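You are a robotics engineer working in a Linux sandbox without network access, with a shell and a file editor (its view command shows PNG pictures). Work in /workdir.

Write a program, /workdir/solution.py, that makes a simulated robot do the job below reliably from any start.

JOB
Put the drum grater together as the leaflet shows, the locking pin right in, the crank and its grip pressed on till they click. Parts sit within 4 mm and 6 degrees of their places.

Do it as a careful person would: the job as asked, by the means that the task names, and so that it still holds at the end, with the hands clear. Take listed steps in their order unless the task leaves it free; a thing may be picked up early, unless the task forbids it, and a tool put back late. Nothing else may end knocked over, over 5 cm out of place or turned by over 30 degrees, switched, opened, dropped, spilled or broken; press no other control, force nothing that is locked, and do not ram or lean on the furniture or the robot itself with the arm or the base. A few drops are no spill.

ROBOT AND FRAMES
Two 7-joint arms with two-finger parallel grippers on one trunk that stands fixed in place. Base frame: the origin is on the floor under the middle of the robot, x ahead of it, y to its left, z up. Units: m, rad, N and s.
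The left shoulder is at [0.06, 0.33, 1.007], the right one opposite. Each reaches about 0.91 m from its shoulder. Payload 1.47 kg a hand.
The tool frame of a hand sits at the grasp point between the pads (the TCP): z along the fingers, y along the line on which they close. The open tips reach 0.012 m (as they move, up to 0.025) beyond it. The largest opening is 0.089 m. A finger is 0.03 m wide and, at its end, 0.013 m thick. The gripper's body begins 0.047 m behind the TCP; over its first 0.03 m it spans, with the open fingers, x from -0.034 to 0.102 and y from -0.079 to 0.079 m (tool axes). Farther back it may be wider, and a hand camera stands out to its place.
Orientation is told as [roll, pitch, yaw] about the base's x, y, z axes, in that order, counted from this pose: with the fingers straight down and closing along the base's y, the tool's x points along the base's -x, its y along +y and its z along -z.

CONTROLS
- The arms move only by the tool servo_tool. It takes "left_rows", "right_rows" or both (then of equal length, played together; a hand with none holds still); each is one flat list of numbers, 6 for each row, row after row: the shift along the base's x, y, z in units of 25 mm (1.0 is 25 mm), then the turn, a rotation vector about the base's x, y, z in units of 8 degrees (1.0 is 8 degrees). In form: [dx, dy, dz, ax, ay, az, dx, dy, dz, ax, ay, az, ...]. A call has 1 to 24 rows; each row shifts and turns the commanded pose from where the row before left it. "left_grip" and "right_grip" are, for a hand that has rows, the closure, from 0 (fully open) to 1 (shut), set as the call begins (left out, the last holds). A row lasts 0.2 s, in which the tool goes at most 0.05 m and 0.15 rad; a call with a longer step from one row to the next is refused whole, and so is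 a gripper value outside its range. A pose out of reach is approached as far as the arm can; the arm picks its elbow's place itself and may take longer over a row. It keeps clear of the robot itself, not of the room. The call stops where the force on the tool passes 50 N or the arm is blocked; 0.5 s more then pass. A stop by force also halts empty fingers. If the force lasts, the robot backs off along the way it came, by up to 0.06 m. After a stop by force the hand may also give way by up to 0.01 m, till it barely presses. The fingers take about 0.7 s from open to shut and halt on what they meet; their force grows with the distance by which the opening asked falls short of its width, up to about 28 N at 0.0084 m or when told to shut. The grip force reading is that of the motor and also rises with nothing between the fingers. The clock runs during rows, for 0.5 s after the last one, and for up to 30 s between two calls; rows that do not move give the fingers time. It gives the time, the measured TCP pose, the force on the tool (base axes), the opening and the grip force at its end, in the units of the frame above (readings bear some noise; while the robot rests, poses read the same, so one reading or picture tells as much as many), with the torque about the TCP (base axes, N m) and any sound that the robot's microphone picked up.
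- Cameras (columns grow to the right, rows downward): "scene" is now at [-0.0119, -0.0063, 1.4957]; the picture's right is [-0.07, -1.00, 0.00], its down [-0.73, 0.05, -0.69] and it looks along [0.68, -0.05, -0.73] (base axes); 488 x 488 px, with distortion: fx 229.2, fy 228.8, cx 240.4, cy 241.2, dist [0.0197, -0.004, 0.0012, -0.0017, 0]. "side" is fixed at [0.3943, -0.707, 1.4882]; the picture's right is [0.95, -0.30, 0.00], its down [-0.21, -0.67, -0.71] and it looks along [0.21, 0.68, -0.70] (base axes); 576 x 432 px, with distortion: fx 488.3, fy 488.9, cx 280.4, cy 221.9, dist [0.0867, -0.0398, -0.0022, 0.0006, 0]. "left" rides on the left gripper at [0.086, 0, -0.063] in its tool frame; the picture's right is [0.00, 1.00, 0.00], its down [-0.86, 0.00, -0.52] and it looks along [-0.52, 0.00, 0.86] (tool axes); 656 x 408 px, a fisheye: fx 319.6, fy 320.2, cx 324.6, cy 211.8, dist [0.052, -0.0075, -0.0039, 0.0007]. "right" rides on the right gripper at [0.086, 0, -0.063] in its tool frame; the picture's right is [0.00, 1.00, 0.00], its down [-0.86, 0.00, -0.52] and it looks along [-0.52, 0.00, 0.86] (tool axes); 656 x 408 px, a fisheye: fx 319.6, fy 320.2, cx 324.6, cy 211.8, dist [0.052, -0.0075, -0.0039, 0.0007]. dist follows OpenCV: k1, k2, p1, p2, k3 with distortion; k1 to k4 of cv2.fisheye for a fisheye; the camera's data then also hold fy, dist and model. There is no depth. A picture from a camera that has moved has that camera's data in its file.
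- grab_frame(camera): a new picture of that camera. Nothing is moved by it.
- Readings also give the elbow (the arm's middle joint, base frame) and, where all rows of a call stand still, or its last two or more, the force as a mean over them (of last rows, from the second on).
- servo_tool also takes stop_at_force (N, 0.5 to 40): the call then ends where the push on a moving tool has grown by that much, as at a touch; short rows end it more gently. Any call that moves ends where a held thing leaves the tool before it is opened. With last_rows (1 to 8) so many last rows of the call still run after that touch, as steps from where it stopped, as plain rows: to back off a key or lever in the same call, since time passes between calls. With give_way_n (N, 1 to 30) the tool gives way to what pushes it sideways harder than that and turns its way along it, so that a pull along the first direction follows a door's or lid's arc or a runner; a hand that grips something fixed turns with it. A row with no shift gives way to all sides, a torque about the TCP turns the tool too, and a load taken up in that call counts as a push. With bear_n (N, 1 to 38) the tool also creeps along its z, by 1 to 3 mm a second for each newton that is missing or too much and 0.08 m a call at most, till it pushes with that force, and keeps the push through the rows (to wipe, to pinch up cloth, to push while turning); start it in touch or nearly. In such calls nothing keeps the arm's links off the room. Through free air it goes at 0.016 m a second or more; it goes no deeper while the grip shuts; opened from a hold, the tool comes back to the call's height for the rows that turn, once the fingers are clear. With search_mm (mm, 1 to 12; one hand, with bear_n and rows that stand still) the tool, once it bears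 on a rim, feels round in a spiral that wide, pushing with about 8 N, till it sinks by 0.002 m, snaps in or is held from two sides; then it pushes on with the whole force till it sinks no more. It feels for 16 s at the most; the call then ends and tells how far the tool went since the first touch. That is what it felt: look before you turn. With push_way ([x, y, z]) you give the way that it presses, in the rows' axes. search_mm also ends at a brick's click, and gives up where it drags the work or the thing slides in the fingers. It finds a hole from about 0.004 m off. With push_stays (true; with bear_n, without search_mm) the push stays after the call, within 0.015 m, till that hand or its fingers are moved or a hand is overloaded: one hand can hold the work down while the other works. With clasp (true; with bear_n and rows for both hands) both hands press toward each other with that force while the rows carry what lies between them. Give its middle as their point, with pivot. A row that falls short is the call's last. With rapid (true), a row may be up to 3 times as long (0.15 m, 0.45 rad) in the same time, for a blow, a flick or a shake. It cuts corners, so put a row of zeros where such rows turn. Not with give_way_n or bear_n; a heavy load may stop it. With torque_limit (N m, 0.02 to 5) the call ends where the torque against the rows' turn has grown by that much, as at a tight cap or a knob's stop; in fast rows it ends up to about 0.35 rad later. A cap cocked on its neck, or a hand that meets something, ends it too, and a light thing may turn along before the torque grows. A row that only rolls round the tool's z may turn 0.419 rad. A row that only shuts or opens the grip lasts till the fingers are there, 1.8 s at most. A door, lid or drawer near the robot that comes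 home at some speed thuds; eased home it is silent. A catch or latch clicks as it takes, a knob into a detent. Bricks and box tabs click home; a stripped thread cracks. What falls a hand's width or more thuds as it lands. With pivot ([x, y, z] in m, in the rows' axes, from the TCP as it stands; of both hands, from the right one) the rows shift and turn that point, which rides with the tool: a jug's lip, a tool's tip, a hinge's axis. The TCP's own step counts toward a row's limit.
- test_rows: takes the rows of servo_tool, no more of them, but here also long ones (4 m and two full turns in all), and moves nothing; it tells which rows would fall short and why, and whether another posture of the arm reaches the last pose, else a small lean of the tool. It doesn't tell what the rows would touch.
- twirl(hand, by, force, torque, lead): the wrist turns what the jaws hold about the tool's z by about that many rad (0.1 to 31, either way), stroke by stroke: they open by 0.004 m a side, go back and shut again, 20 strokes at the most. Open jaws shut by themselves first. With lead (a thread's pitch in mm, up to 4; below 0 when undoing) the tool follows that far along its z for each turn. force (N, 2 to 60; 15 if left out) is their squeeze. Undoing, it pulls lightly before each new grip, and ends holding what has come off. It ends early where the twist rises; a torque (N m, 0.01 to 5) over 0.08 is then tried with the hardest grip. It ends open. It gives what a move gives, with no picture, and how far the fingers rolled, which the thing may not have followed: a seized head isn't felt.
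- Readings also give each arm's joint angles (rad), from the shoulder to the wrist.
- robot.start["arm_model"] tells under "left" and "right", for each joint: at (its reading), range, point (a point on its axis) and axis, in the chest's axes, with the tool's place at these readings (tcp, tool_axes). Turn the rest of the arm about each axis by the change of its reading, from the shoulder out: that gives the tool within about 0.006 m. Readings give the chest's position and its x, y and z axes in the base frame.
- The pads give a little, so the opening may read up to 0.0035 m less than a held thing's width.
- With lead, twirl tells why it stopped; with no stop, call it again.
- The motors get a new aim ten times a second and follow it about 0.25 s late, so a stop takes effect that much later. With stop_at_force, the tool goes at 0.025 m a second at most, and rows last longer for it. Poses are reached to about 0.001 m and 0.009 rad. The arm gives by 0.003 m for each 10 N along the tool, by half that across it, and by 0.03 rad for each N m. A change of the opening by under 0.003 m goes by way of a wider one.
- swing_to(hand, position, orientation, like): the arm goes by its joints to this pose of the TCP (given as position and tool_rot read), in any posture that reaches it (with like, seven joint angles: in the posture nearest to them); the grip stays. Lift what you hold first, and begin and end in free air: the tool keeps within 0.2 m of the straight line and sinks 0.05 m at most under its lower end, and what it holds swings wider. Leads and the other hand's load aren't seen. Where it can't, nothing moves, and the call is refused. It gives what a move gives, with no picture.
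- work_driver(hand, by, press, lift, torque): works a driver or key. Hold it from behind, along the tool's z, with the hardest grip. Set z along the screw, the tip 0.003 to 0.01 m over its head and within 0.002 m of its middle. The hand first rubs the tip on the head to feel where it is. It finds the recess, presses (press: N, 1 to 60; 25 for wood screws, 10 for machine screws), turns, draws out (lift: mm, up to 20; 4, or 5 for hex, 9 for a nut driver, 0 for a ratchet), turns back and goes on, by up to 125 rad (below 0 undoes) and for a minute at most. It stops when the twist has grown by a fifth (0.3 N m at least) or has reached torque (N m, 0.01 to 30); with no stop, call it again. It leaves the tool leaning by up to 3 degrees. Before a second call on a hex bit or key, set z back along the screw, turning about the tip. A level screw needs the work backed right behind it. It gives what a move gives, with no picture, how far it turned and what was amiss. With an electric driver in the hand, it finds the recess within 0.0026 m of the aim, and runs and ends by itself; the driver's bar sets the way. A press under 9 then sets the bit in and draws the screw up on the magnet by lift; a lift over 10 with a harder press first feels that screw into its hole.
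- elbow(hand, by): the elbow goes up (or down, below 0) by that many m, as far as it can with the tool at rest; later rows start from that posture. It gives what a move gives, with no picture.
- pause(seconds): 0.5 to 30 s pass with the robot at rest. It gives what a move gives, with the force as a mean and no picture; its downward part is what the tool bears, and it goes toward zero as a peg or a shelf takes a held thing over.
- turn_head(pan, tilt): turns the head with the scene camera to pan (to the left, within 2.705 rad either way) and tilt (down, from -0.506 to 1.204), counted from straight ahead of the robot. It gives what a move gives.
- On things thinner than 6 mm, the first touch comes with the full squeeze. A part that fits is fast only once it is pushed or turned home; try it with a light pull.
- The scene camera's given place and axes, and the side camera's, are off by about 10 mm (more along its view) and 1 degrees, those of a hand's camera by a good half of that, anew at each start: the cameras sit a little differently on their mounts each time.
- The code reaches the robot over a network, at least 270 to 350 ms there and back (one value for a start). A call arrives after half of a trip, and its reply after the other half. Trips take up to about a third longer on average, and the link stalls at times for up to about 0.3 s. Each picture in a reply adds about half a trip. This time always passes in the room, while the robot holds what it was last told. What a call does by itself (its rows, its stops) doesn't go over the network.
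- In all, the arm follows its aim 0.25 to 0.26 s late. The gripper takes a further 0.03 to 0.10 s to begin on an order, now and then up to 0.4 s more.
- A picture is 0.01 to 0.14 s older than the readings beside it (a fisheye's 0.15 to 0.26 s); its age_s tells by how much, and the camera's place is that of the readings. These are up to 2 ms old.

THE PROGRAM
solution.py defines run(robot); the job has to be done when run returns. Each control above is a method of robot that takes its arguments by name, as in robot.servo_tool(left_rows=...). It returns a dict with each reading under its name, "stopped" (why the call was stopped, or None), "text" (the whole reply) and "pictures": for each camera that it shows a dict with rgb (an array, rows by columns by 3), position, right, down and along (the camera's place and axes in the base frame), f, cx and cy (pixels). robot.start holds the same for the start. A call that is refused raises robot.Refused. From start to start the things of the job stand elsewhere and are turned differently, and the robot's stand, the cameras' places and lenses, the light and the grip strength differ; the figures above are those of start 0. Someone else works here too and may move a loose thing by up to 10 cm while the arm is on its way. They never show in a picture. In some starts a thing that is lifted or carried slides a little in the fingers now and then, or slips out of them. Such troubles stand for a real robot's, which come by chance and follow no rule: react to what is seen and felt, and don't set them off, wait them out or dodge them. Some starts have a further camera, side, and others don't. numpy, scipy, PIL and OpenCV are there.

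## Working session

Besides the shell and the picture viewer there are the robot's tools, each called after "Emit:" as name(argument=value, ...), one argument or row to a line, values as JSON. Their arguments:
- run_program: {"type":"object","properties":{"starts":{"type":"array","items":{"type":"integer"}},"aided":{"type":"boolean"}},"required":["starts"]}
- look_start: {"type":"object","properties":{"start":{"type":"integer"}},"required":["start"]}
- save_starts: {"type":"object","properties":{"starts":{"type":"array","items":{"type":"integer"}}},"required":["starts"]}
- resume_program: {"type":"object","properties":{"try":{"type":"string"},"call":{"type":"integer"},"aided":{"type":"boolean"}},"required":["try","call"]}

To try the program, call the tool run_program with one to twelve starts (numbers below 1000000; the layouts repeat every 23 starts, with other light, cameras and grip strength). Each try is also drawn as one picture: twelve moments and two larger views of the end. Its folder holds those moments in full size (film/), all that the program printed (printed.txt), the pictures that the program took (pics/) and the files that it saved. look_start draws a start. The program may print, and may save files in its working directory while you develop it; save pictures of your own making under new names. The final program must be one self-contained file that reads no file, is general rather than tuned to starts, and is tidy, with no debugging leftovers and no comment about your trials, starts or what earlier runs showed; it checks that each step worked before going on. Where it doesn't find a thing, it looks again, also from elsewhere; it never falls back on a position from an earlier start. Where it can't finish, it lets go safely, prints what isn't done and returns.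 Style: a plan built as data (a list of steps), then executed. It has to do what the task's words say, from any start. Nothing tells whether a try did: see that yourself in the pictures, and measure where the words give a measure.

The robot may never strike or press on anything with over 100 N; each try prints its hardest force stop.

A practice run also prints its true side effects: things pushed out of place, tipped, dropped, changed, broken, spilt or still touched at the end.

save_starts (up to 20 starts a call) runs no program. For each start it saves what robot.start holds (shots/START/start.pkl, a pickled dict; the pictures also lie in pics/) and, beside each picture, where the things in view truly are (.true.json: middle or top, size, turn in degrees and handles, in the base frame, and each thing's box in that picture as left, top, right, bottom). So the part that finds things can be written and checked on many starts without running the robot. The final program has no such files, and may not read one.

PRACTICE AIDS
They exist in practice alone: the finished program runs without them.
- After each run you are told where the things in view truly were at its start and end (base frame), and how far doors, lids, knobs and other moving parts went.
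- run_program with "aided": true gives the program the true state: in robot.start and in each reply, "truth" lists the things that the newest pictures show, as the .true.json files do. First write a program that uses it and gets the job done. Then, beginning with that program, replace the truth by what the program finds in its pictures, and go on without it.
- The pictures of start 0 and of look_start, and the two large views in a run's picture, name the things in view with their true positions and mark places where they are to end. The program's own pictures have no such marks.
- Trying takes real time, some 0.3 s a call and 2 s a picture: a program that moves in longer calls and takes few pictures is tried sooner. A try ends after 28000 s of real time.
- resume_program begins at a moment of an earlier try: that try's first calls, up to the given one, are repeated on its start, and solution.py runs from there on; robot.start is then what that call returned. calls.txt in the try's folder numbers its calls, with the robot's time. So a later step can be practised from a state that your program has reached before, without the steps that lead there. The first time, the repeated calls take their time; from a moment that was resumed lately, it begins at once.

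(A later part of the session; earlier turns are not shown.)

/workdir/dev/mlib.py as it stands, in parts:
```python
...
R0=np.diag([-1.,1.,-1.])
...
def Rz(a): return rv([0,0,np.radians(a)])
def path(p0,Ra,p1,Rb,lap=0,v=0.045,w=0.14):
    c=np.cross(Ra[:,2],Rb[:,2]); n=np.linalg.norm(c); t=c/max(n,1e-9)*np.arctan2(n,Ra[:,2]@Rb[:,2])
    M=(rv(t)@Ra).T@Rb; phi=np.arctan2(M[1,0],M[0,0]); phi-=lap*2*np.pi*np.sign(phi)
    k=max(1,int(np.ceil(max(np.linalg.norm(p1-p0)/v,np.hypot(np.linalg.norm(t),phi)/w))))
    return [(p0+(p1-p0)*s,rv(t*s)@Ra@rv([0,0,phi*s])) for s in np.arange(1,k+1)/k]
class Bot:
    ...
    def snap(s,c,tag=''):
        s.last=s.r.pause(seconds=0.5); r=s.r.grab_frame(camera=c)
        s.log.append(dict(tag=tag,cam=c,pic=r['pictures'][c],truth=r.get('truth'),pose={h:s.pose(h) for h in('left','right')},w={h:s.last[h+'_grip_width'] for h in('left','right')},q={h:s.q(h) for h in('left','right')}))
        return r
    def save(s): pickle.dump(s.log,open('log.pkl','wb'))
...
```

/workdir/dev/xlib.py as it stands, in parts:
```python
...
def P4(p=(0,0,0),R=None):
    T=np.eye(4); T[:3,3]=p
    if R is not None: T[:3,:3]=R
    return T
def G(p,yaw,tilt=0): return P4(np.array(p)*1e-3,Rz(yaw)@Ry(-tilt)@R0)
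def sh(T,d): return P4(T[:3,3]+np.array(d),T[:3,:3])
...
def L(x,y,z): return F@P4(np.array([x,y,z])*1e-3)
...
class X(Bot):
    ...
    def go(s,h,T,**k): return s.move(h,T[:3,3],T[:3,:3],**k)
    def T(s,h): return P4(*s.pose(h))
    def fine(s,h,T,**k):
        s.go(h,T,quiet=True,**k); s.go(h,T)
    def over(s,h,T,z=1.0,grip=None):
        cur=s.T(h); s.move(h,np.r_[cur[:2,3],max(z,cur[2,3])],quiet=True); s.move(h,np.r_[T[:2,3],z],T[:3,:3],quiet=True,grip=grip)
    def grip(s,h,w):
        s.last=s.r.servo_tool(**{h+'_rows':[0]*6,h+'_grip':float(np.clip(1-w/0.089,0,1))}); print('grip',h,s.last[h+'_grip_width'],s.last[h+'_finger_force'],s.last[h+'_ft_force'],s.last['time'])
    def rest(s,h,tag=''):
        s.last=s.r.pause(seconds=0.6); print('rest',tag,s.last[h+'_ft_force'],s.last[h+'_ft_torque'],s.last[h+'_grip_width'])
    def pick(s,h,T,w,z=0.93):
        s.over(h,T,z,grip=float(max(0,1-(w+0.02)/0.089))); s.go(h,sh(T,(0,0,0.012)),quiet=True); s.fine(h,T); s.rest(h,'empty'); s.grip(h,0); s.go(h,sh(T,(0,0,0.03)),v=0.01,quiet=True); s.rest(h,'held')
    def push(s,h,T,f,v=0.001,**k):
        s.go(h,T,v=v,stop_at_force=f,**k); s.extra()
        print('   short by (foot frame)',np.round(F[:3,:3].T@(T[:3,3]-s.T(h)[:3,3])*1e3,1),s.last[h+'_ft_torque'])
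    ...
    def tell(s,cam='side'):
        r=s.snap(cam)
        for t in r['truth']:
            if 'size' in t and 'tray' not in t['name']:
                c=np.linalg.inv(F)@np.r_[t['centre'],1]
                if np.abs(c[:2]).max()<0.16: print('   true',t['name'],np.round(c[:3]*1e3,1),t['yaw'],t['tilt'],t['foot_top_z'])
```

```bash
cd /workdir && cat dev/geo.py dev/models0.py dev/cam.py; sed -n 1,200p dev/dims.py
```

```text
import numpy as np, cv2
from scipy.spatial.transform import Rotation as Rot
MM=1e-3
def turn(v): return cv2.Rodrigues(np.asarray(v,float))[0]
def pose(p=(0,0,0),R=None):
    T=np.eye(4); T[:3,3]=p
    if R is not None: T[:3,:3]=R
    return T
def rx(d): return turn([np.radians(d),0,0])
def ry(d): return turn([0,np.radians(d),0])
def rz(d): return turn([0,0,np.radians(d)])
def inv(T): return pose(-T[:3,:3].T@T[:3,3],T[:3,:3].T)
def apply(T,P): return P@T[:3,:3].T+T[:3,3]
def nudge(x): return pose(x[:3],turn(x[3:]))
def unit(v): return v/(np.linalg.norm(v,axis=-1,keepdims=True)+1e-12)
AXES={'z':np.eye(3),'x':ry(90),'y':rx(-90),'-y':rx(90),'-x':ry(-90)}
def loft(rings,axis='z',at=(0,0,0),k=6):
    """rings: (h,radius) or (h,a,b,r); mm"""
    out=[]
    for ring in rings:
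        h,a,b,r=ring if len(ring)==4 else (ring[0],ring[1],ring[1],ring[1])
        pts=[]
        for i,(sx,sy) in enumerate(((1,1),(-1,1),(-1,-1),(1,-1))):
            if len(ring)==2: t=(i+np.arange(8)/8)*np.pi/2
            else: t=(i+(np.linspace(0,1,k+1) if k else np.array([.5])))*np.pi/2
            pts.append(np.c_[sx*(a-r)+r*np.cos(t),sy*(b-r)+r*np.sin(t),np.full(len(t),h)])
        out.append(np.vstack(pts))
    return (np.array(out)@AXES[axis].T+np.array(at))*MM
class Shape:
    def __init__(s,lofts,step=0.003,clear=False,counts=None):
        E=[];tri=[]; ids=[]
        for li,V in enumerate(lofts):
            W=np.roll(V,-1,1)
            N=unit(np.cross(W[1:]-V[:-1],V[1:]-W[:-1]))
            n=V.shape[1]
            for i in range(1,len(V)-1):
                E.append(np.stack([V[i],W[i],N[i-1],N[i]],1)); ids+= [li*100+i]*n
            for i in range(len(V)-1):
                E.append(np.stack([V[i],V[i+1],np.roll(N[i],1,0),N[i]],1)); ids+= [li*100+50+i]*n
            tri+= [np.stack([V[:-1],W[:-1],W[1:]],2).reshape(-1,3,3),np.stack([V[:-1],W[1:],V[1:]],2).reshape(-1,3,3)]
        E=np.vstack(E); tri=np.vstack(tri)
        s.tri=tri[np.linalg.norm(np.cross(tri[:,1]-tri[:,0],tri[:,2]-tri[:,0]),axis=1)>3e-7]
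        L=np.linalg.norm(E[:,1]-E[:,0],axis=1)
        s.counts=np.where(L>2e-4,np.ceil(L/step),0).astype(int) if counts is None else counts
        i=np.repeat(np.arange(len(E)),s.counts); f=(np.arange(len(i))-np.repeat(np.cumsum(s.counts)-s.counts,s.counts)+.5)/s.counts[i]
        s.p=E[i,0]+(E[i,1]-E[i,0])*f[:,None]; s.t=unit(E[i,1]-E[i,0]); s.n1=E[i,2]; s.n2=E[i,3]
        s.w=L[i]/s.counts[i]/step; s.id=np.array(ids)[i]
        s.crease=np.sum(s.n1*s.n2,1)<0.87; s.clear=clear
    def edges(s,eye,others=None):
        d=eye-s.p; a=np.sum(s.n1*d,1)>0; b=np.sum(s.n2*d,1)>0
        i=np.flatnonzero((a!=b)|(s.crease&(a|s.clear)))
        P=s.p[i]+3e-4*unit(s.n1[i]+s.n2[i])
        keep=np.ones(len(i),bool) if s.clear else ~hidden(eye,P,s.tri)
        if others is not None: keep&=~hidden(eye,P,others)
        i=i[keep]
        return i,(a!=b)[i]
def hidden(eye,P,tri):
    t=(tri-eye).astype(np.float32); D=(P-eye).astype(np.float32)
    n=np.cross(t[:,1]-t[:,0],t[:,2]-t[:,0]); d=np.sum(n*t[:,0],1); f=d<0
    t,n,d=t[f],n[f],d[f]
    m=(D*(1-1e-3/np.linalg.norm(D,axis=1,keepdims=True)))@n.T<d
    for a,b in((0,1),(1,2),(2,0)): m&=D@np.cross(t[:,a],t[:,b]).T<=0
    return m.any(1)
def lens(c,q):
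    r=np.hypot(q[...,0],q[...,1])+1e-12; th=np.arctan2(r,q[...,2]); t2=th*th; d=c['dist']
    s=th*(1+t2*(d[0]+t2*(d[1]+t2*(d[2]+t2*d[3]))))/r
    return np.stack([q[...,0]*s*c['f']+c['cx'],q[...,1]*s*c['fy']+c['cy']],-1)
def campose(c): return pose(c['position'],Rot.from_matrix(np.array([c['right'],c['down'],c['along']]).T).as_matrix())
def prep(rgb):
    return cv2.GaussianBlur(np.sqrt(rgb.astype(np.float32)+8)*20,(0,0),0.7)
def peaks(img,u,n,reach):
    s=np.arange(-reach-1,reach+1.01,0.5); t=n[:,::-1]*[1,-1]
    prof=0
    for o in(-1.5,0,1.5):
        m=(u[:,None]+s[None,:,None]*n[:,None]+o*t[:,None]).astype(np.float32)
        prof=prof+cv2.remap(img,m,None,cv2.INTER_CUBIC,borderMode=cv2.BORDER_REPLICATE)/3
    g=prof[:,2:]-prof[:,:-2]; lum=g.mean(2,keepdims=True)
    g=np.sqrt(lum[...,0]**2+2*np.sum((g-lum)**2,2))
    a,b,c=g[:,:-2],g[:,1:-1],g[:,2:]
    top=(b>a)&(b>=c)
    off=s[2:-2]+0.25*np.where(top,(a-c)/np.minimum(a-2*b+c,-1e-6),0)
    st=np.where(top,b,0); k=np.argsort(-st,1)[:,:5]
    return np.take_along_axis(off,k,1),np.take_along_axis(st,k,1)
from geo import *
def hole(r,h,axis,at): return loft([(h+.05,r+.1),(h+.05,r),(h-3,r)],axis,at)
P={
'foot':dict(r=24,zt=12,z1=8,ch=3,sx=24,sb=25,st=22.6,si=17.8,si2=15.5,sz=41,bx=-58,ba=30.5,bb=57,br=16,bw=2.5,bh=18,za=100,zb=65),
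'column':dict(a=15,ch=2,hz=80,hr=4.5,zc=93),
'housing':dict(sa=20,az=67,R=29.3,x0=-44,x1=44,ri=24,rc=26,ca=22,ci=19.5,hz=15.8,hr=4.3,er=6,ch=2.5,cx=0,xi=2),
'tub':dict(a=28,b=54,r=12,w=2,a0=26,b0=52),
'hopper':dict(a=46,b=29,r=3,w=3.5,ca=26.5,cb=26.5,ch=12.7,ta=19,tz=14),
'pusher':dict(a=17.5,h=58,kr=10,r=2),
'pin':dict(R=7.5,x0=-41,x1=-5,r=4,x2=34,x3=41,r3=1.5),
'drum':dict(R=23,x0=-67.5,x1=35,x2=38,r2=21,r=5.5,x3=64,x4=67.5,r4=3.5,ri=22),
'crank':dict(R=11.5,x0=-23,x1=1,zh=31,zp=-31,R2=11.5,xb=-10,xa=-9,xa1=0,aw=7.5,r=3.5,x3=23,ri=6),
'grip':dict(R=11.5,x0=-19,x1=16,x2=19,r2=9,ri=4.5),
}
def build(n,p):
    g=type('g',(),p)
    if n=='foot': return [loft([(0,g.za,g.zb,g.r),(g.z1,g.za,g.zb,g.r),(g.zt,g.za-g.ch,g.zb-g.ch,g.r-g.ch),(g.zt,0,0,0)]),
        loft([(g.zt+.1,g.sb+.1,g.sb+.1,0),(g.zt+.1,g.sb,g.sb,0),(44,g.st,g.st,0),(44,g.si,g.si,0),(g.sz,g.si2,g.si2,0),(g.zt,g.si2,g.si2,0)],at=(g.sx,0,0),k=0),
        loft([(g.zt+.1,g.ba+.1,g.bb+.1,g.br+.1),(g.zt+.1,g.ba,g.bb,g.br),(g.bh,g.ba,g.bb,g.br),(g.bh,g.ba-g.bw,g.bb-g.bw,g.br-g.bw),(g.zt,g.ba-g.bw,g.bb-g.bw,g.br-g.bw)],at=(g.bx,0,0))]
    if n=='column': return [loft([(0,0,0,0),(0,g.a,g.a,0),(g.zc,g.a,g.a,0),(96,g.a-g.ch,g.a-g.ch,0),(96,0,0,0)],k=0),hole(g.hr,g.a,'y',(0,0,g.hz)),hole(g.hr,g.a,'-y',(0,0,g.hz))]
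    if n=='housing': return [loft([(0,0,0,0),(0,g.sa,g.sa,0),(g.az-20,g.sa,g.sa,0)],k=0),
        loft([(g.x1-6,g.ri),(g.x0+g.xi,g.ri),(g.x0,g.rc),(g.x0,g.R),(g.x1-g.ch,g.R),(g.x1,g.R-g.ch),(g.x1,g.er),(g.x1-6,g.er)],'x',(0,0,g.az)),
        loft([(g.az+15,g.ca,g.ca,0),(120,g.ca,g.ca,0),(120,g.ci,g.ci,0),(g.az+15,g.ci,g.ci,0)],at=(g.cx,0,0),k=0),hole(g.hr,g.sa,'y',(0,0,g.hz)),hole(g.hr,g.sa,'-y',(0,0,g.hz))]
    if n=='tub': return [loft([(0,0,0,0),(0,g.a0,g.b0,g.r),(50,g.a,g.b,g.r),(50,g.a-g.w,g.b-g.w,g.r-g.w),(2,g.a0-g.w,g.b0-g.w,g.r-g.w)])]
    if n=='hopper': return [loft([(0,0,0,0),(0,g.ca,g.cb,2),(g.ch,g.ca,g.cb,2),(34,g.a,g.b,g.r),(34,g.a-g.w,g.b-g.w,2),(g.tz,g.ta,g.ta,2),(g.tz-2,g.ta,g.ta,2)],k=2)]
    if n=='pusher': return [loft([(0,0,0,0),(0,g.a,g.a,0),(g.h,g.a,g.a,0),(g.h,0,0,0)],k=0),loft([(g.h,g.kr),(80,g.kr),(82,g.kr-2),(82,0)])]
    if n=='pin': return [loft([(g.x0,0),(g.x0,g.R-1.5),(g.x0+1.5,g.R),(g.x1,g.R),(g.x1,g.r),(g.x2,g.r),(g.x3,g.r3),(g.x3,0)],'x')]
    if n=='drum': return [loft([(g.x1,g.ri),(g.x0,g.ri),(g.x0,g.R),(g.x1,g.R),(g.x2,g.r2),(g.x2,g.r),(g.x3,g.r),(g.x4,g.r4),(g.x4,0)],'x')]
    if n=='crank': return [loft([(g.x0+5,g.ri),(g.x0,g.ri),(g.x0,g.R),(g.x1,g.R),(g.x1,0)],'x',(0,0,g.zh)),
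        loft([(g.xb,0),(g.xb,g.R2),(g.x1,g.R2),(g.x1,g.r),(g.x3-1,g.r),(g.x3,g.r-1),(g.x3,0)],'x',(0,0,g.zp)),
        loft([(g.zp,(g.xa1-g.xa)/2,g.aw,0),(g.zh,(g.xa1-g.xa)/2,g.aw,0)],at=((g.xa+g.xa1)/2,0,0),k=0)]
    if n=='grip': return [loft([(g.x0+5,g.ri),(g.x0,g.ri),(g.x0,g.R),(g.x1,g.R),(g.x2,g.r2),(g.x2,0)],'x')]
import numpy as np, json, cv2
def loadcam(png):
    c=json.load(open(png.replace('.png','.json')))
    for k in('position','right','down','along','dist'): c[k]=np.array(c[k],float)
    c['rgb']=cv2.imread(png)[:,:,::-1].copy()
    return c
def camR(c): return np.array([c['right'],c['down'],c['along']])
def project(c,P):
    P=np.asarray(P,float); q=(P-c['position'])@camR(c).T
    d=c['dist']
    if c['model']=='fisheye':
        r=np.hypot(q[...,0],q[...,1])+1e-12; th=np.arctan2(r,q[...,2]); t2=th*th
        s=th*(1+t2*(d[0]+t2*(d[1]+t2*(d[2]+t2*d[3]))))/r
        x,y=q[...,0]*s,q[...,1]*s
    else:
        a,b=q[...,0]/q[...,2],q[...,1]/q[...,2]; r2=a*a+b*b
        k=1+r2*(d[0]+r2*(d[1]+r2*d[4]))
        x=a*k+2*d[2]*a*b+d[3]*(r2+2*a*a); y=b*k+d[2]*(r2+2*b*b)+2*d[3]*a*b
    return np.stack([x*c['f']+c['cx'],y*c['fy']+c['cy']],-1)
def rays(c,uv):
    uv=np.asarray(uv,float).reshape(-1,1,2)
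    K=np.array([[c['f'],0,c['cx']],[0,c['fy'],c['cy']],[0,0,1]])
    if c['model']=='fisheye': n=cv2.fisheye.undistortPoints(uv,K,c['dist'])
    else: n=cv2.undistortPoints(uv,K,c['dist'])
    n=n.reshape(-1,2); v=np.c_[n,np.ones(len(n))]@camR(c)
    return v/np.linalg.norm(v,axis=1)[:,None]
def hit(c,uv,z):
    v=rays(c,uv); return c['position']+v*((z-c['position'][2])/v[:,2])[:,None]
def tri(obs):
    A=np.zeros((3,3));b=np.zeros(3)
    for c,uv in obs:
        v=rays(c,uv)[0]; M=np.eye(3)-np.outer(v,v); A+=M; b+=M@c['position']
    return np.linalg.solve(A,b)
import sys,pickle,json,os; sys.path.insert(0,'dev')
from models0 import *
np.set_printoptions(precision=2,suppress=True,linewidth=160)
L=pickle.load(open('runs/006_start11/log.pkl','rb'))
T={t['name'].split()[-1]:t for l in L for t in l['truth']}
def truepose(n):
    t=T[n]; c=np.array(t['centre'])
    if n in('pin',): return pose(c,rz(t['yaw']+90))
    if n=='drum': return pose(c,rz(-97))
    if n=='grip': return pose(c,rz(t['yaw']+180))
    if n=='crank': return pose(c,rz(t['yaw']-90)@rx(90))
    return pose([c[0],c[1],t['foot_top_z'][0]],rz(t['yaw']))
names=list(P)
S=dict(P=P,X={n:truepose(n) for n in names},H={'left':np.eye(4),'right':np.eye(4)})
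if os.path.exists('dims.pkl') and 'new' not in sys.argv:
    S=pickle.load(open('dims.pkl','rb'))
    for n in P:
        for k in P[n]: S['P'][n].setdefault(k,P[n][k])
views=[dict(n=l['tag'].split()[-1],h=l['cam'],c=l['pic'],C=campose(l['pic']),img=prep(l['pic']['rgb'])) for l in L]
views=[v for v in views if np.linalg.norm(v['C'][:3,3]-T[v['n']]['centre'])<0.235 and v['n']!='pusher' and np.abs(lens(v['c'],apply(inv(v['C']),np.array(T[v['n']]['centre'])))-[328,204]).max()<110]
def proj(v,X,H,p): return lens(v['c'],apply(inv(v['C']@H)@X,p))
def step(sig,reach,free,only=None):
    use=[n for n in names if n!='pusher' and (only is None or n in only)]
    idx={'left':0,'right':6}; k=12
    for n in use: idx[n]=k; k+=3+len(S['P'][n])
    A=np.zeros((k,k)); b=np.zeros(k); rows=[]
    for n in use:
        p=S['P'][n]; sh=Shape(build(n,p),clear=n=='tub'); X=S['X'][n]
        alt=[Shape(build(n,{**p,q:p[q]+.1}),counts=sh.counts).p for q in p] if free else []
        for v in views:
            if v['n']!=n: continue
            H=S['H'][v['h']]; i,sil=sh.edges((inv(X)@v['C']@H)[:3,3])
            u=proj(v,X,H,sh.p[i]); ok=(u[:,1]>5)&(u[:,1]<400)&~((u[:,1]>255)&(np.abs(u[:,0]-325)>110)); i=i[ok]; u=u[ok]
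            t=unit(proj(v,X,H,sh.p[i]+1e-4*sh.t[i])-u); nn=t[:,::-1]*[1,-1]
            off,st=peaks(v['img'],u,nn,reach)
            J=np.zeros((len(i),k))
            for j in range(6): J[:,idx[v['h']]+j]=np.sum((proj(v,X,H@nudge(np.eye(6)[j]*(1e-4 if j<3 else 1e-4*10)),sh.p[i])-u)*nn,1)*10
            for j,d in enumerate((0,1,5)):
                e=np.eye(6)[d]*(1e-4 if d<3 else 1e-3); X2=pose(X[:3,3]+e[:3],turn(e[3:])@X[:3,:3]); J[:,idx[n]+j]=np.sum((proj(v,X2,H,sh.p[i])-u)*nn,1)*10
            for j,a in enumerate(alt): J[:,idx[n]+3+j]=np.sum((proj(v,X,H,a[i])-u)*nn,1)*10
            rows.append((J,off,st,sh.w[i],sh.id[i],[n]*len(i)))
    J,off,st,w,ids,nm=[np.concatenate(x) for x in zip(*rows)]
    x=np.zeros(k); q=st**2/(st**2+6**2)
    for it in range(8):
        e=off-(J@x)[:,None]; r=q*np.exp(-e**2/2/sig**2); r/=r.sum(1,keepdims=True)+0.15
        W=r.sum(1)*w; m=(r*off).sum(1)/(r.sum(1)+1e-9)
        x=np.linalg.solve(J.T@(J*W[:,None])+np.eye(k)*3,J.T@(W*m))
    for h in('left','right'): S['H'][h]=S['H'][h]@nudge(x[idx[h]:idx[h]+6]*[1e-3,1e-3,1e-3,1e-2,1e-2,1e-2])
    for n in use:
        d=x[idx[n]:]; X=S['X'][n]; S['X'][n]=pose(X[:3,3]+[d[0]*1e-3,d[1]*1e-3,0],turn([0,0,d[2]*1e-2])@X[:3,:3])
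        if free:
            for j,qq in enumerate(S['P'][n]): S['P'][n][qq]+=d[3+j]
    res=m-J@x; nm=np.array(nm)
    print(sig,' '.join(f"{n}:{W[nm==n].sum()/w[nm==n].sum():.2f}/{np.sqrt(np.average(res[nm==n]**2,weights=W[nm==n])):.2f}" for n in use))
    return nm,ids,W,w,res
def draw(n,sel,h=100,Z=3):
    sh=Shape(build(n,S['P'][n]),step=0.002,clear=n=='tub'); X=S['X'][n]; tiles=[]
    vs=[v for v in views if v['n']==n]
    for v in [vs[i] for i in sel]:
        H=S['H'][v['h']]; i,_=sh.edges((inv(X)@v['C']@H)[:3,3]); u=proj(v,X,H,sh.p[i]); c=(u.max(0)+u.min(0))/2; Z=250/max((u.max(0)-u.min(0)).max()/2+8,50)
        im=cv2.warpAffine(v['c']['rgb'],np.c_[np.eye(2)*Z,250-c*Z],(500,500),flags=cv2.INTER_CUBIC); im=(255*(im/255)**.7).astype(np.uint8)
        for a in (u-c)*Z+250: cv2.circle(im,tuple(np.round(a*8).astype(int)),7,(255,0,255),-1,cv2.LINE_AA,3)
        tiles.append(im)
    return np.hstack(tiles)
def report():
    for h in S['H']: print(h,S['H'][h][:3,3]*1e3,np.degrees(Rot.from_matrix(S['H'][h][:3,:3]).as_rotvec()))
    for n in names:
        d=S['X'][n]@inv(truepose(n)); print(n,(S['X'][n]-truepose(n))[:3,3]*1e3,round(np.degrees(np.arctan2(d[1,0],d[0,0])),1),{k:round(float(v),1) for k,v in S['P'][n].items()})
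if __name__=='__main__':
    for sig in(8,8,6,4,3): step(sig,20,False)
    for sig in(4,4,3,3,2,2,1.5,1.5,1,1): step(sig,10,True)
    report(); pickle.dump(S,open('dims.pkl','wb'))
    cv2.imwrite('pics/fit.png',np.vstack([draw('foot',[0,1,6]),draw('housing',[0,4,5]),draw('hopper',[0,1,5])])[:,:,::-1])
```

View /workdir/start0/pics/000_side.png

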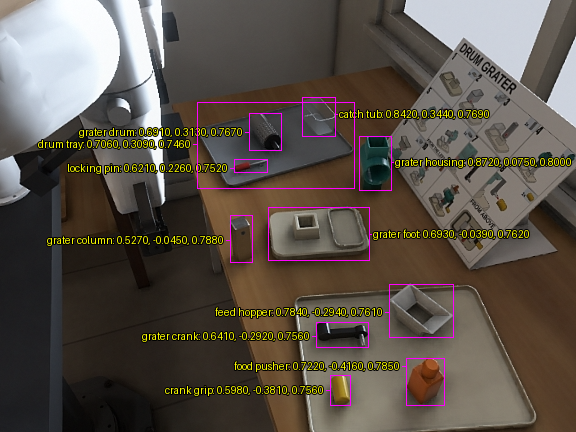

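```bash
cd /workdir && head -22 runs/009_start11/printed.txt | cut -c1-260; ls runs/009_start11 runs/009_start11/pics; sed -n 88,106p runs/009_start11/calls.txt | cut -c1-200; ls pics | head -80
```

```text
left at [0.452  0.1918 0.773 ] err [0.2 0.  0. ] 0.41 q [ 0.99  0.17 -0.59  2.64  0.17  0.14 -3.  ] F [-0.4, 0.5, 0.5] w 0.0351 t 149.0
rest empty [0.2, 0.0, 0.4] [0.03, -0.02, 0.01] 0.0351
grip left 0.016 28.6 [-0.4, 0.6, 0.7] 152.0
rest held [-0.2, -0.4, 0.6] [0.01, -0.03, 0.01] 0.016
stopped stopped in row 6 (left hand): the held thing left the tool; the commanded pose is now the measured one
left at [ 0.4007 -0.0601  0.856 ] err [ 0.7  1.3 -1. ] 0.5 q [ 1.14  0.24 -0.23  2.13 -0.23  0.67 -1.9 ] F [-0.5, 0.3, 0.1] w 0.0 t 161.4
left at [ 0.4223 -0.0585  0.8565] err [ 0.5 -0.5 -0.5] 0.35 q [ 1.1   0.28 -0.24  2.08 -0.22  0.69 -1.94] F [-0.1, -0.6, 0.0] w 0.0 t 166.3
   short by (foot frame) [-0.6 -0.4  0.5] [-0.03, 0.01, -0.02]
rest  [-0.3, -0.7, 0.1] [0.02, -0.01, 0.01] 0.0
left at [ 0.4413 -0.0538  0.8559] err [-0.2  1.1 -1.1] 0.52 q [ 1.06  0.31 -0.23  2.04 -0.19  0.7  -2.  ] F [-0.6, -0.1, -0.3] w 0.0 t 170.6
   short by (foot frame) [1.1 0.1 1.1] [0.0, 0.0, -0.01]
rest  [0.1, 0.5, 0.4] [0.01, 0.04, 0.0] 0.0
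left at [ 0.451  -0.0532  0.8563] err [-0.4  0.1 -0.7] 0.49 q [ 1.05  0.32 -0.23  2.03 -0.18  0.68 -2.02] F [-0.4, -0.3, -0.6] w 0.0 t 174.1
   short by (foot frame) [0.2 0.4 0.7] [0.03, 0.0, 0.0]
rest  [0.8, 0.0, -0.7] [-0.02, 0.01, 0.02] 0.0
left at [ 0.456  -0.0525  0.8575] err [0.6 0.2 0.5] 0.35 q [ 1.04  0.33 -0.23  2.01 -0.18  0.7  -2.02] F [-0.6, 0.0, 0.5] w 0.0 t 177.1
   short by (foot frame) [ 0.1 -0.7 -0.5] [0.01, 0.0, -0.03]
rest  [0.1, 0.9, 0.1] [-0.01, -0.01, 0.01] 0.0
grip left 0.0349 0.1 [-0.6, 1.1, -0.6] 180.0
left at [ 0.402  -0.0609  0.857 ] err [-0.   0.2  0. ] 0.28 q [ 1.11  0.24 -0.2   2.11 -0.23  0.7  -1.9 ] F [0.7, 0.0, 0.4] w 0.0349 t 181.3
   true grater foot [ 0.2  0.9 22. ] -81.0 0 [0.74, 0.784]
   true catch tub [-58.5   1.   41. ] -82.0 0 [0.756, 0.806]
runs/009_start11:
calls.txt
film
film.png
log.pkl
pics
printed.txt
solution.py

runs/009_start11/pics:
128_left.json
128_left.png
142_left.json
142_left.png
144_side.json
144_side.png
163_left.json
163_left.png
177_side.json
177_side.png
193_right.json
193_right.png
207_right.json
207_right.png
209_side.json
209_side.png
88 140.2 s servo_tool
89 142.6 s servo_tool
90 143.6 s servo_tool
91 145.3 s servo_tool
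92 146.8 s servo_tool
93 147.9 s servo_tool
94 149.0 s servo_tool
95 150.5 s pause
96 152.0 s servo_tool
97 153.6 s servo_tool
98 155.0 s pause
99 156.5 s servo_tool
100 158.9 s servo_tool
101 160.2 s servo_tool
102 161.4 s servo_tool
103 162.7 s pause
104 163.1 s grab_frame
105 166.3 s servo_tool
106 167.7 s pause
a.png
fit.png
fit2.png
leaf0.png
leaf1.png
leaf2.png
leaf3.png
leaf4.png
leaf5.png
leaf6.png
leaf7.png
leaf8.png
leaf9.png
m_column.png
m_crank.png
m_drum.png
m_foot.png
m_grip.png
m_hopper.png
m_housing.png
m_pin.png
m_pusher.png
m_tub.png
sides0.png
sides1.png
```

```bash
cd /workdir && python3 -c "
import pickle
S=pickle.load(open('dims_1.pkl','rb'))
for n,p in S['P'].items(): print(n,{k:round(float(v),1) for k,v in p.items()})
"; cat shots/11/pics/*scene.true.json | head -c 3000
```

```text
foot {'r': 24.1, 'zt': 16.4, 'z1': 11.9, 'ch': 3.1, 'sx': 24.2, 'sb': 26.3, 'st': 23.0, 'si': 18.1, 'si2': 15.7, 'sz': 40.6, 'bx': -58.2, 'ba': 31.2, 'bb': 58.8, 'br': 19.0, 'bw': 2.3, 'bh': 16.2, 'za': 100.1, 'zb': 65.9}
column {'a': 14.7, 'ch': 1.5, 'hz': 79.5, 'hr': 4.6, 'zc': 93.9}
housing {'sa': 20.5, 'az': 66.6, 'R': 29.9, 'x0': -45.2, 'x1': 43.3, 'ri': 24.4, 'rc': 26.9, 'ca': 21.6, 'ci': 19.1, 'hz': 15.9, 'hr': 4.2, 'er': 6.7, 'ch': 2.9, 'cx': -0.3, 'xi': 3.2}
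tub {'a': 28.3, 'b': 54.6, 'r': 14.1, 'w': 2.1, 'a0': 26.4, 'b0': 52.8}
hopper {'a': 46.3, 'b': 29.3, 'r': 2.9, 'w': 3.3, 'ca': 27.2, 'cb': 26.4, 'ch': 14.8, 'ta': 18.7, 'tz': 14.3}
pusher {'a': 17.5, 'h': 58.0, 'kr': 10.0, 'r': 2.0}
pin {'R': 7.7, 'x0': -42.2, 'x1': -5.8, 'r': 4.0, 'x2': 37.0, 'x3': 40.8, 'r3': 0.4}
drum {'R': 23.8, 'x0': -68.4, 'x1': 33.9, 'x2': 37.7, 'r2': 21.8, 'r': 5.6, 'x3': 66.1, 'x4': 68.2, 'r4': 3.2, 'ri': 22.9}
crank {'R': 11.7, 'x0': -22.6, 'x1': 1.1, 'zh': 31.1, 'zp': -31.1, 'R2': 12.0, 'xb': -10.5, 'xa': -10.2, 'xa1': 0.6, 'aw': 7.0, 'r': 3.7, 'x3': 23.5, 'ri': 7.6}
grip {'R': 11.9, 'x0': -19.1, 'x1': 16.7, 'x2': 18.6, 'r2': 9.7, 'ri': 5.8}
{"time_s": 0.0, "things": [{"name": "grater foot", "centre": [0.5, -0.023, 0.762], "size": [0.2, 0.13, 0.044], "yaw": -81.0, "tilt": 0, "foot_top_z": [0.74, 0.784], "box": [214, 246, 273, 283]}, {"name": "catch tub", "centre": [0.677, 0.314, 0.769], "size": [0.056, 0.108, 0.05], "yaw": -35.0, "tilt": 0, "foot_top_z": [0.744, 0.794], "box": [146, 227, 169, 239]}, {"name": "grater column", "centre": [0.463, 0.363, 0.792], "size": [0.03, 0.03, 0.096], "yaw": 161.0, "tilt": 0, "foot_top_z": [0.744, 0.84], "box": [116, 257, 138, 281]}, {"name": "grater housing", "centre": [0.628, -0.358, 0.804], "size": [0.088, 0.058, 0.12], "yaw": -145.0, "tilt": 0, "foot_top_z": [0.744, 0.864], "box": [320, 211, 344, 241]}, {"name": "locking pin", "centre": [0.486, 0.187, 0.752], "size": [0.015, 0.015, 0.082], "yaw": -97.0, "tilt": 90, "foot_top_z": [0.744, 0.759], "box": [178, 258, 187, 279]}, {"name": "grater drum", "centre": [0.572, 0.258, 0.767], "size": [0.046, 0.046, 0.135], "yaw": 3.0, "tilt": 90, "foot_top_z": [0.744, 0.79], "box": [146, 240, 184, 254]}, {"name": "feed hopper", "centre": [0.703, -0.018, 0.757], "size":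 [0.092, 0.058, 0.034], "yaw": -150.0, "tilt": 0, "foot_top_z": [0.74, 0.774], "box": [227, 210, 251, 231]}, {"name": "food pusher", "centre": [0.667, -0.178, 0.781], "size": [0.035, 0.035, 0.082], "yaw": 128.0, "tilt": 0, "foot_top_z": [0.74, 0.822], "box": [273, 216, 286, 234]}, {"name": "grater crank", "centre": [0.5, -0.368, 0.756], "size": [0.085, 0.023, 0.046], "yaw": -1.0, "tilt": 90, "foot_top_z": [0.744, 0.767], "box": [331, 250, 342, 270]}, {"name": "crank grip", "centre": [0.477, -0.465, 0.756], "size": [0.023, 0.023, 0.038], "yaw": 89.0, "tilt": 90, "foot_top_z": [0.744, 0.767], "box": [359, 261, 373, 268]}, {"name": "drum tray", "centre": [0.587, 0.251, 0.746], "size": [0.26, 0.34, 0.012], "yaw": -97.0, "tilt": 0, "foot_top_z": [0.74, 0.752], "box": [120, 215, 210, 290]}, {"name": "crank tray", "centre": [0.593, -0.407, 0.746], "size": [0.26, 0.34, 0.012], "yaw": -91.0, "tilt": 0, "foot_top_z": [0.74, 0.752], "box": [302, 210, 390, 280]}]}
```

```bash
cd /workdir && python3 -c "
import cv2,glob
for f in sorted(glob.glob('pics/leaf*.png')): print(f,cv2.imread(f).shape)
"; cat tab.py; python3 tab.py | head -30
```

```text
pics/leaf0.png (800, 1100, 3)
pics/leaf1.png (800, 1100, 3)
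pics/leaf2.png (800, 1100, 3)
pics/leaf3.png (800, 1100, 3)
pics/leaf4.png (800, 1100, 3)
pics/leaf5.png (800, 1100, 3)
pics/leaf6.png (800, 1100, 3)
pics/leaf7.png (800, 1100, 3)
pics/leaf8.png (800, 1100, 3)
pics/leaf9.png (800, 1100, 3)
import json,glob
allv={}
for s in range(23):
    d={}
    for f in glob.glob(f'shots/{s}/pics/*.true.json'):
        for t in json.load(open(f))['things']: d[t['name']]=t
    allv[s]=d
names=sorted({n for d in allv.values() for n in d})
for n in names:
    print(n)
    for s in range(23):
        t=allv[s].get(n)
        if t: print('  ',s,t['centre'],t['size'],t['yaw'],t['tilt'],t['foot_top_z'],{k:v for k,v in t.items() if k not in('name','centre','size','yaw','tilt','foot_top_z','box')} or '')
catch tub
   0 [0.842, 0.344, 0.769] [0.056, 0.108, 0.05] 4.0 0 [0.744, 0.794] 
   1 [0.847, 0.262, 0.769] [0.056, 0.108, 0.05] -2.0 0 [0.744, 0.794] 
   2 [0.727, 0.29, 0.769] [0.056, 0.108, 0.05] -176.0 0 [0.744, 0.794] 
   3 [0.742, 0.234, 0.769] [0.056, 0.108, 0.05] -51.0 0 [0.744, 0.794] 
   4 [0.788, 0.0, 0.765] [0.056, 0.108, 0.05] 154.0 0 [0.74, 0.79] 
   5 [0.689, 0.229, 0.769] [0.056, 0.108, 0.05] -169.0 0 [0.744, 0.794] 
   6 [0.731, 0.387, 0.769] [0.056, 0.108, 0.05] 160.0 0 [0.744, 0.794] 
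   7 [0.514, 0.222, 0.769] [0.056, 0.108, 0.05] -150.0 0 [0.744, 0.794] 
   8 [0.691, 0.242, 0.769] [0.056, 0.108, 0.05] -175.0 0 [0.744, 0.794] 
   9 [0.761, 0.392, 0.769] [0.056, 0.108, 0.05] -123.0 0 [0.744, 0.794] 
   10 [0.779, 0.046, 0.765] [0.056, 0.108, 0.05] 152.0 0 [0.74, 0.79] 
   11 [0.677, 0.314, 0.769] [0.056, 0.108, 0.05] -35.0 0 [0.744, 0.794] 
   12 [0.766, 0.262, 0.769] [0.056, 0.108, 0.05] -9.0 0 [0.744, 0.794] 
   13 [0.747, 0.265, 0.769] [0.056, 0.108, 0.05] 163.0 0 [0.744, 0.794] 
   14 [0.718, 0.12, 0.765] [0.056, 0.108, 0.05] 80.0 0 [0.74, 0.79] 
   15 [0.756, 0.353, 0.769] [0.056, 0.108, 0.05] -177.0 0 [0.744, 0.794] 
   16 [0.724, 0.412, 0.769] [0.056, 0.108, 0.05] -175.0 0 [0.744, 0.794] 
   17 [0.731, 0.124, 0.765] [0.056, 0.108, 0.05] 138.0 0 [0.74, 0.79] 
   18 [0.766, -0.009, 0.765] [0.056, 0.108, 0.05] -63.0 0 [0.74, 0.79] 
   19 [0.745, 0.263, 0.769] [0.056, 0.108, 0.05] -173.0 0 [0.744, 0.794] 
   20 [0.783, 0.295, 0.769] [0.056, 0.108, 0.05] -12.0 0 [0.744, 0.794] 
   21 [0.704, 0.339, 0.769] [0.056, 0.108, 0.05] 153.0 0 [0.744, 0.794] 
   22 [0.744, 0.24, 0.769] [0.056, 0.108, 0.05] 57.0 0 [0.744, 0.794] 
crank grip
   0 [0.598, -0.381, 0.756] [0.023, 0.023, 0.038] 76.0 90 [0.744, 0.767] 
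   1 [0.627, -0.508, 0.756] [0.023, 0.023, 0.038] 96.0 90 [0.744, 0.767] 
   2 [0.528, -0.43, 0.756] [0.023, 0.023, 0.038] 90.0 90 [0.744, 0.767] 
   3 [0.546, -0.461, 0.756] [0.023, 0.023, 0.038] 95.0 90 [0.744, 0.767] 
   4 [0.525, -0.458, 0.756] [0.023, 0.023, 0.038] 85.0 90 [0.744, 0.767] Traceback (most recent call last):
  File "/workdir/tab.py", line 13, in <module>
    if t: print('  ',s,t['centre'],t['size'],t['yaw'],t['tilt'],t['foot_top_z'],{k:v for k,v in t.items() if k not in('name','centre','size','yaw','tilt','foot_top_z','box')} or '')
          ~~~~~^^^^^^^^^^^^^^^^^^^^^^^^^^^^^^^^^^^^^^^^^^^^^^^^^^^^^^^^^^^^^^^^^^^^^^^^^^^^^^^^^^^^^^^^^^^^^^^^^^^^^^^^^^^^^^^^^^^^^^^^^^^^^^^^^^^^^^^^^^^^^^^^^^^^^^^^^^^^^^^^^^^^^^
BrokenPipeError: [Errno 32] Broken pipe
```

```bash
cd /workdir && cat > dev/layouts.py <<'E'
import json,glob,numpy as np,cv2,pickle
def load(s):
    d={}
    for f in glob.glob(f'/workdir/shots/{s}/pics/*.true.json'):
        for t in json.load(open(f))['things']: d[t['name']]=t
    return d
if __name__=='__main__':
    col={'foot':(120,120,120),'tub':(255,160,0),'column':(0,0,0),'housing':(128,128,0),'pin':(0,0,255),'drum':(80,80,80),'hopper':(200,100,200),'pusher':(0,120,255),'crank':(30,30,30),'grip':(0,200,220),'tray':(200,200,200)}
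    tiles=[]
    for s in range(24):
        im=np.full((210,380,3),255,np.uint8); S=290
        f=lambda p:(int((190-p[1]*S)*8),int((205-(p[0]-0.3)*S)*8))
        if s<23:
            d=load(s)
            for sy in(.33,-.33):
                for r in (.72,): cv2.circle(im,f((.06,sy)),int(r*S*8),(200,255,200),1,cv2.LINE_AA,3)
            for n,t in sorted(d.items(),key=lambda x:'tray' not in x[0]):
                k=n.split()[-1]
                if k not in col: print(s,n); continue
                a,b=t['size'][:2]; y=np.radians(t['yaw'])
                if k=='pin': a,b=.015,.082
                if k=='drum': a,b=.135,.046; y=np.radians(d['drum tray']['yaw'])
                if k=='crank': a,b=.085,.046
                if k=='grip': a,b=.038,.023
                if k=='tray': a,b=t['size'][:2]
                R=np.array([[np.cos(y),-np.sin(y)],[np.sin(y),np.cos(y)]]); c=np.array(t['centre'][:2])
                P=[f(c+R@np.array([i*a/2,j*b/2])) for i,j in((1,1),(1,-1),(-1,-1),(-1,1))]
                cv2.polylines(im,[np.array(P)],True,col[k],1,cv2.LINE_AA,3)
                if k in('foot','housing'): cv2.line(im,f(c),f(c+R@np.array([a/2,0])),col[k],1,cv2.LINE_AA,3)
            cv2.putText(im,str(s),(3,14),0,.5,(0,0,0),1)
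            for x in(.4,.5,.6,.7,.8,.9): cv2.putText(im,str(x)[1:],(362,f((x,0))[1]//8+4),0,.35,(0,0,0),1)
        cv2.rectangle(im,(0,0),(379,209),(0,0,0),1); tiles.append(im)
    cv2.imwrite('/workdir/pics/layouts.png',np.vstack([np.hstack(tiles[i:i+4]) for i in range(0,24,4)]))
E
python3 dev/layouts.py
```

```text
Traceback (most recent call last):
  File "/workdir/dev/layouts.py", line 22, in <module>
    if k=='drum': a,b=.135,.046; y=np.radians(d['drum tray']['yaw'])
                                              ~^^^^^^^^^^^^^
KeyError: 'drum tray'
```

View /workdir/pics/layouts.png

```text
The path /workdir/pics/layouts.png does not exist. Please provide a valid path.
```

View /workdir/pics/leaf4.png

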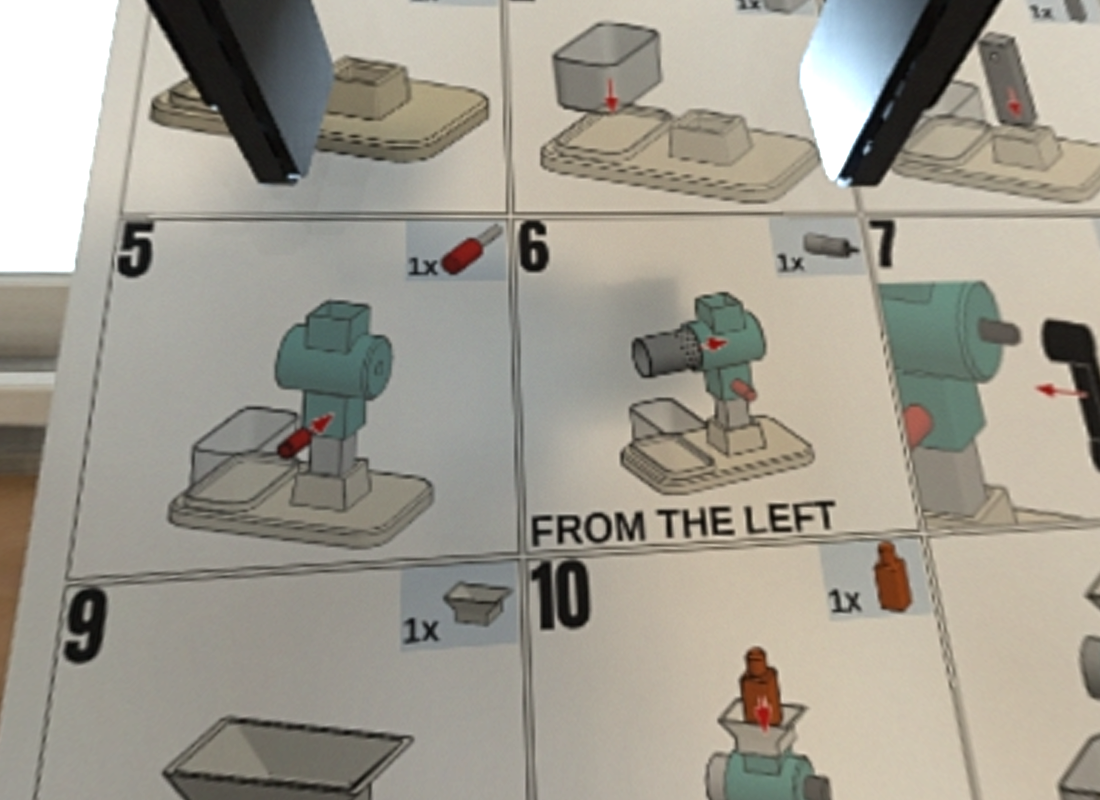

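```bash
cd /workdir && sed -i "s/y=np.radians(d\['drum tray'\]\['yaw'\])/y=np.radians(d['locking pin']['yaw'] if 'locking pin' in d else -90)/" dev/layouts.py && python3 dev/layouts.py; python3 -c "
import sys; sys.path.insert(0,'dev')
from layouts import *
for s in range(23): print(s,len(load(s)),end='; ')"
```

```text
13 processor work bowl
15 red napkin
0 11; 1 11; 2 11; 3 12; 4 12; 5 12; 6 12; 7 11; 8 12; 9 11; 10 12; 11 12; 12 12; 13 12; 14 12; 15 12; 16 12; 17 12; 18 12; 19 10; 20 12; 21 12; 22 12; 
```

View /workdir/pics/layouts.png

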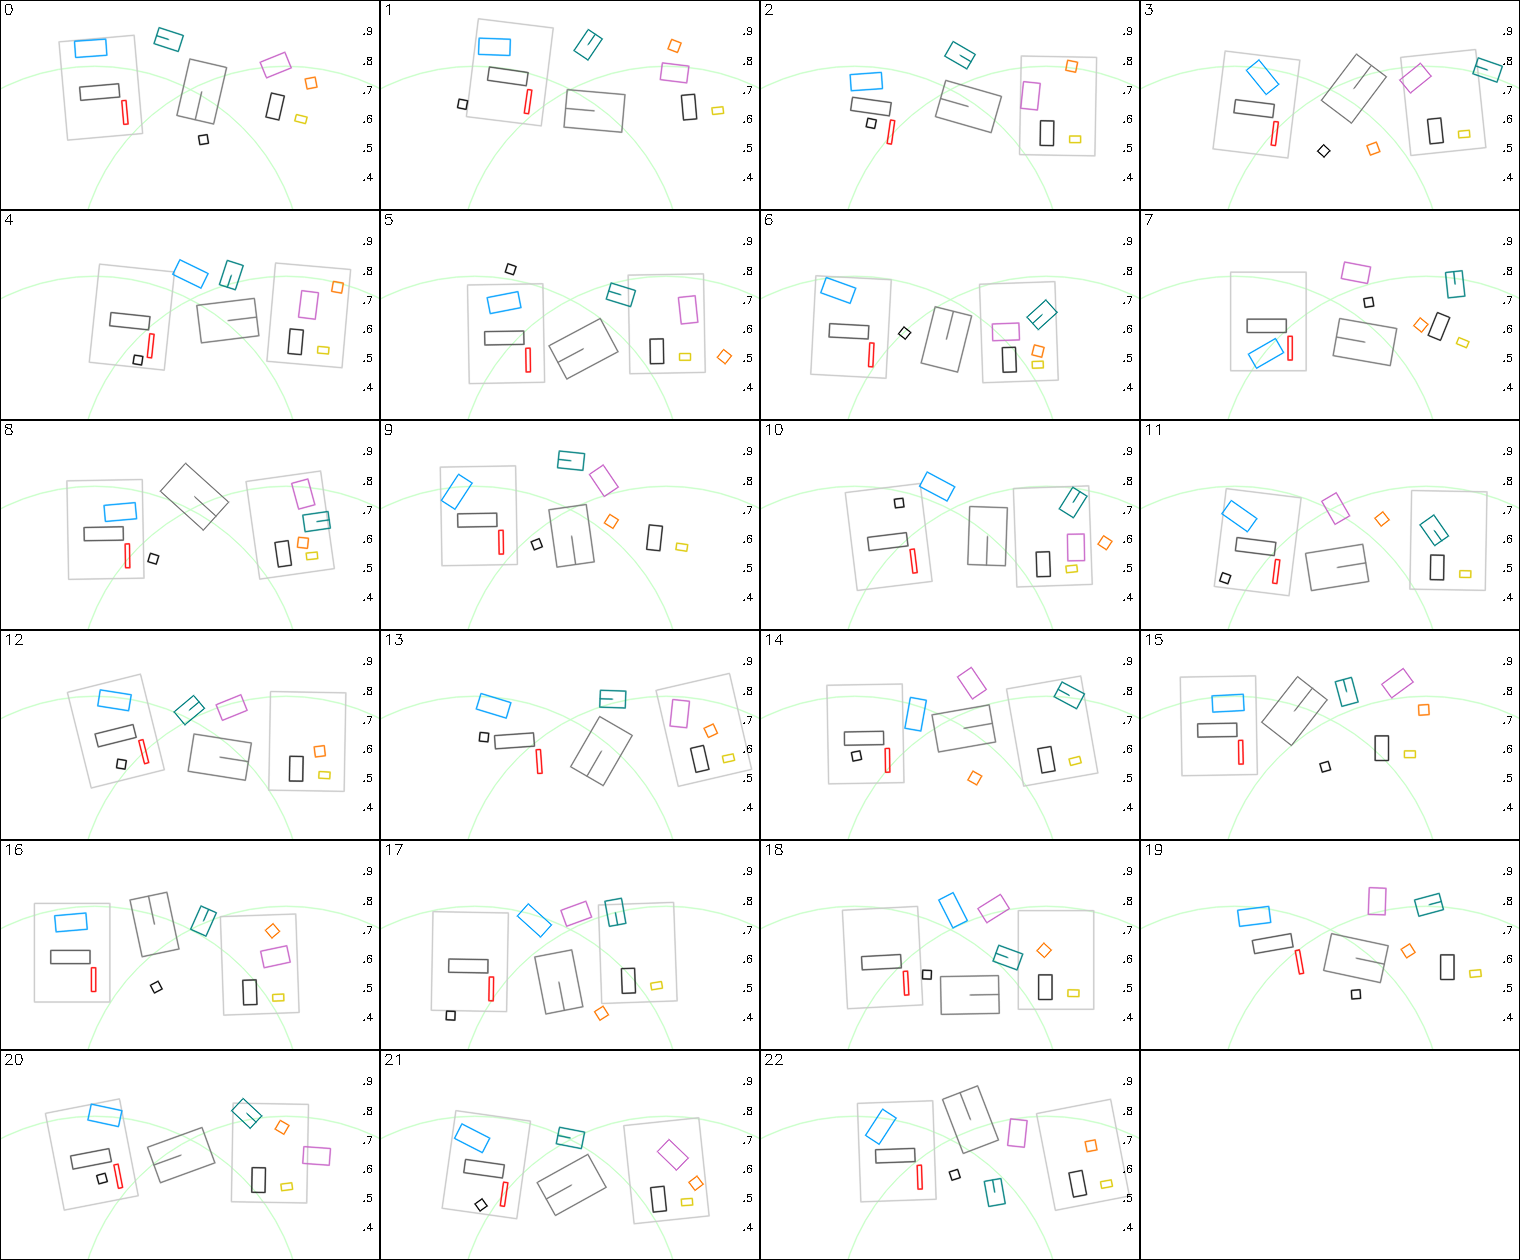

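```bash
cd /workdir && tail -5 runs/009_start11/calls.txt && sed -n 170,178p runs/009_start11/calls.txt && cat > dev/e6.py <<'E'
def crank(robot):
    b=X(robot); h='right'
    b.go(h,sh(b.T(h),0.003*ex),v=0.002,quiet=True); b.rest(h)
    b.grip('left',0.066); b.over('left',P4((0.45,0.3,1),Rz(180)@R0),1.0); b.rest(h)
    b.grip(h,0.017); b.go(h,sh(b.T(h),(0,0,0.06)),quiet=True); b.tell(); 
    b.last=robot.pause(seconds=3); b.tell()
    b.go(h,sh(b.T(h),0.08*ex),quiet=True); b.snap(h,'crank')
    b.save()
def pin(robot):
    b=X(robot); h='left'
    pin=P4((0.4865,0.1875,0.7515),Rz(-7)); g=G((-33,0,21),0,18)
    b.pick(h,pin@g,0.015,0.9); t=L(24,-15,95.5)@P4(R=Rz(90))@g
    b.over(h,sh(t,-0.06*ey),0.88); b.fine(h,sh(t,-0.052*ey)); b.snap(h,'pin')
    for d in(-0.04,-0.03,-0.01,0.0,0.004):
        b.push(h,sh(t,d*ey),10,v=0.002); b.rest(h)
    b.grip(h,0.035); b.go(h,sh(t,-0.05*ey)); b.snap(h,'pin'); b.tell(); b.save()
def run(robot):
    t=robot.start['time']
    if t>250: crank(robot)
    else: pin(robot)
E
cat dev/kin.py dev/mlib.py dev/armblob.py dev/xlib.py dev/e6.py > solution.py
```

```text
171 276.8 s pause
172 278.1 s pause
173 278.5 s grab_frame
174 280.0 s pause
175 280.4 s grab_frame
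170 275.3 s servo_tool
171 276.8 s pause
172 278.1 s pause
173 278.5 s grab_frame
174 280.0 s pause
175 280.4 s grab_frame
```

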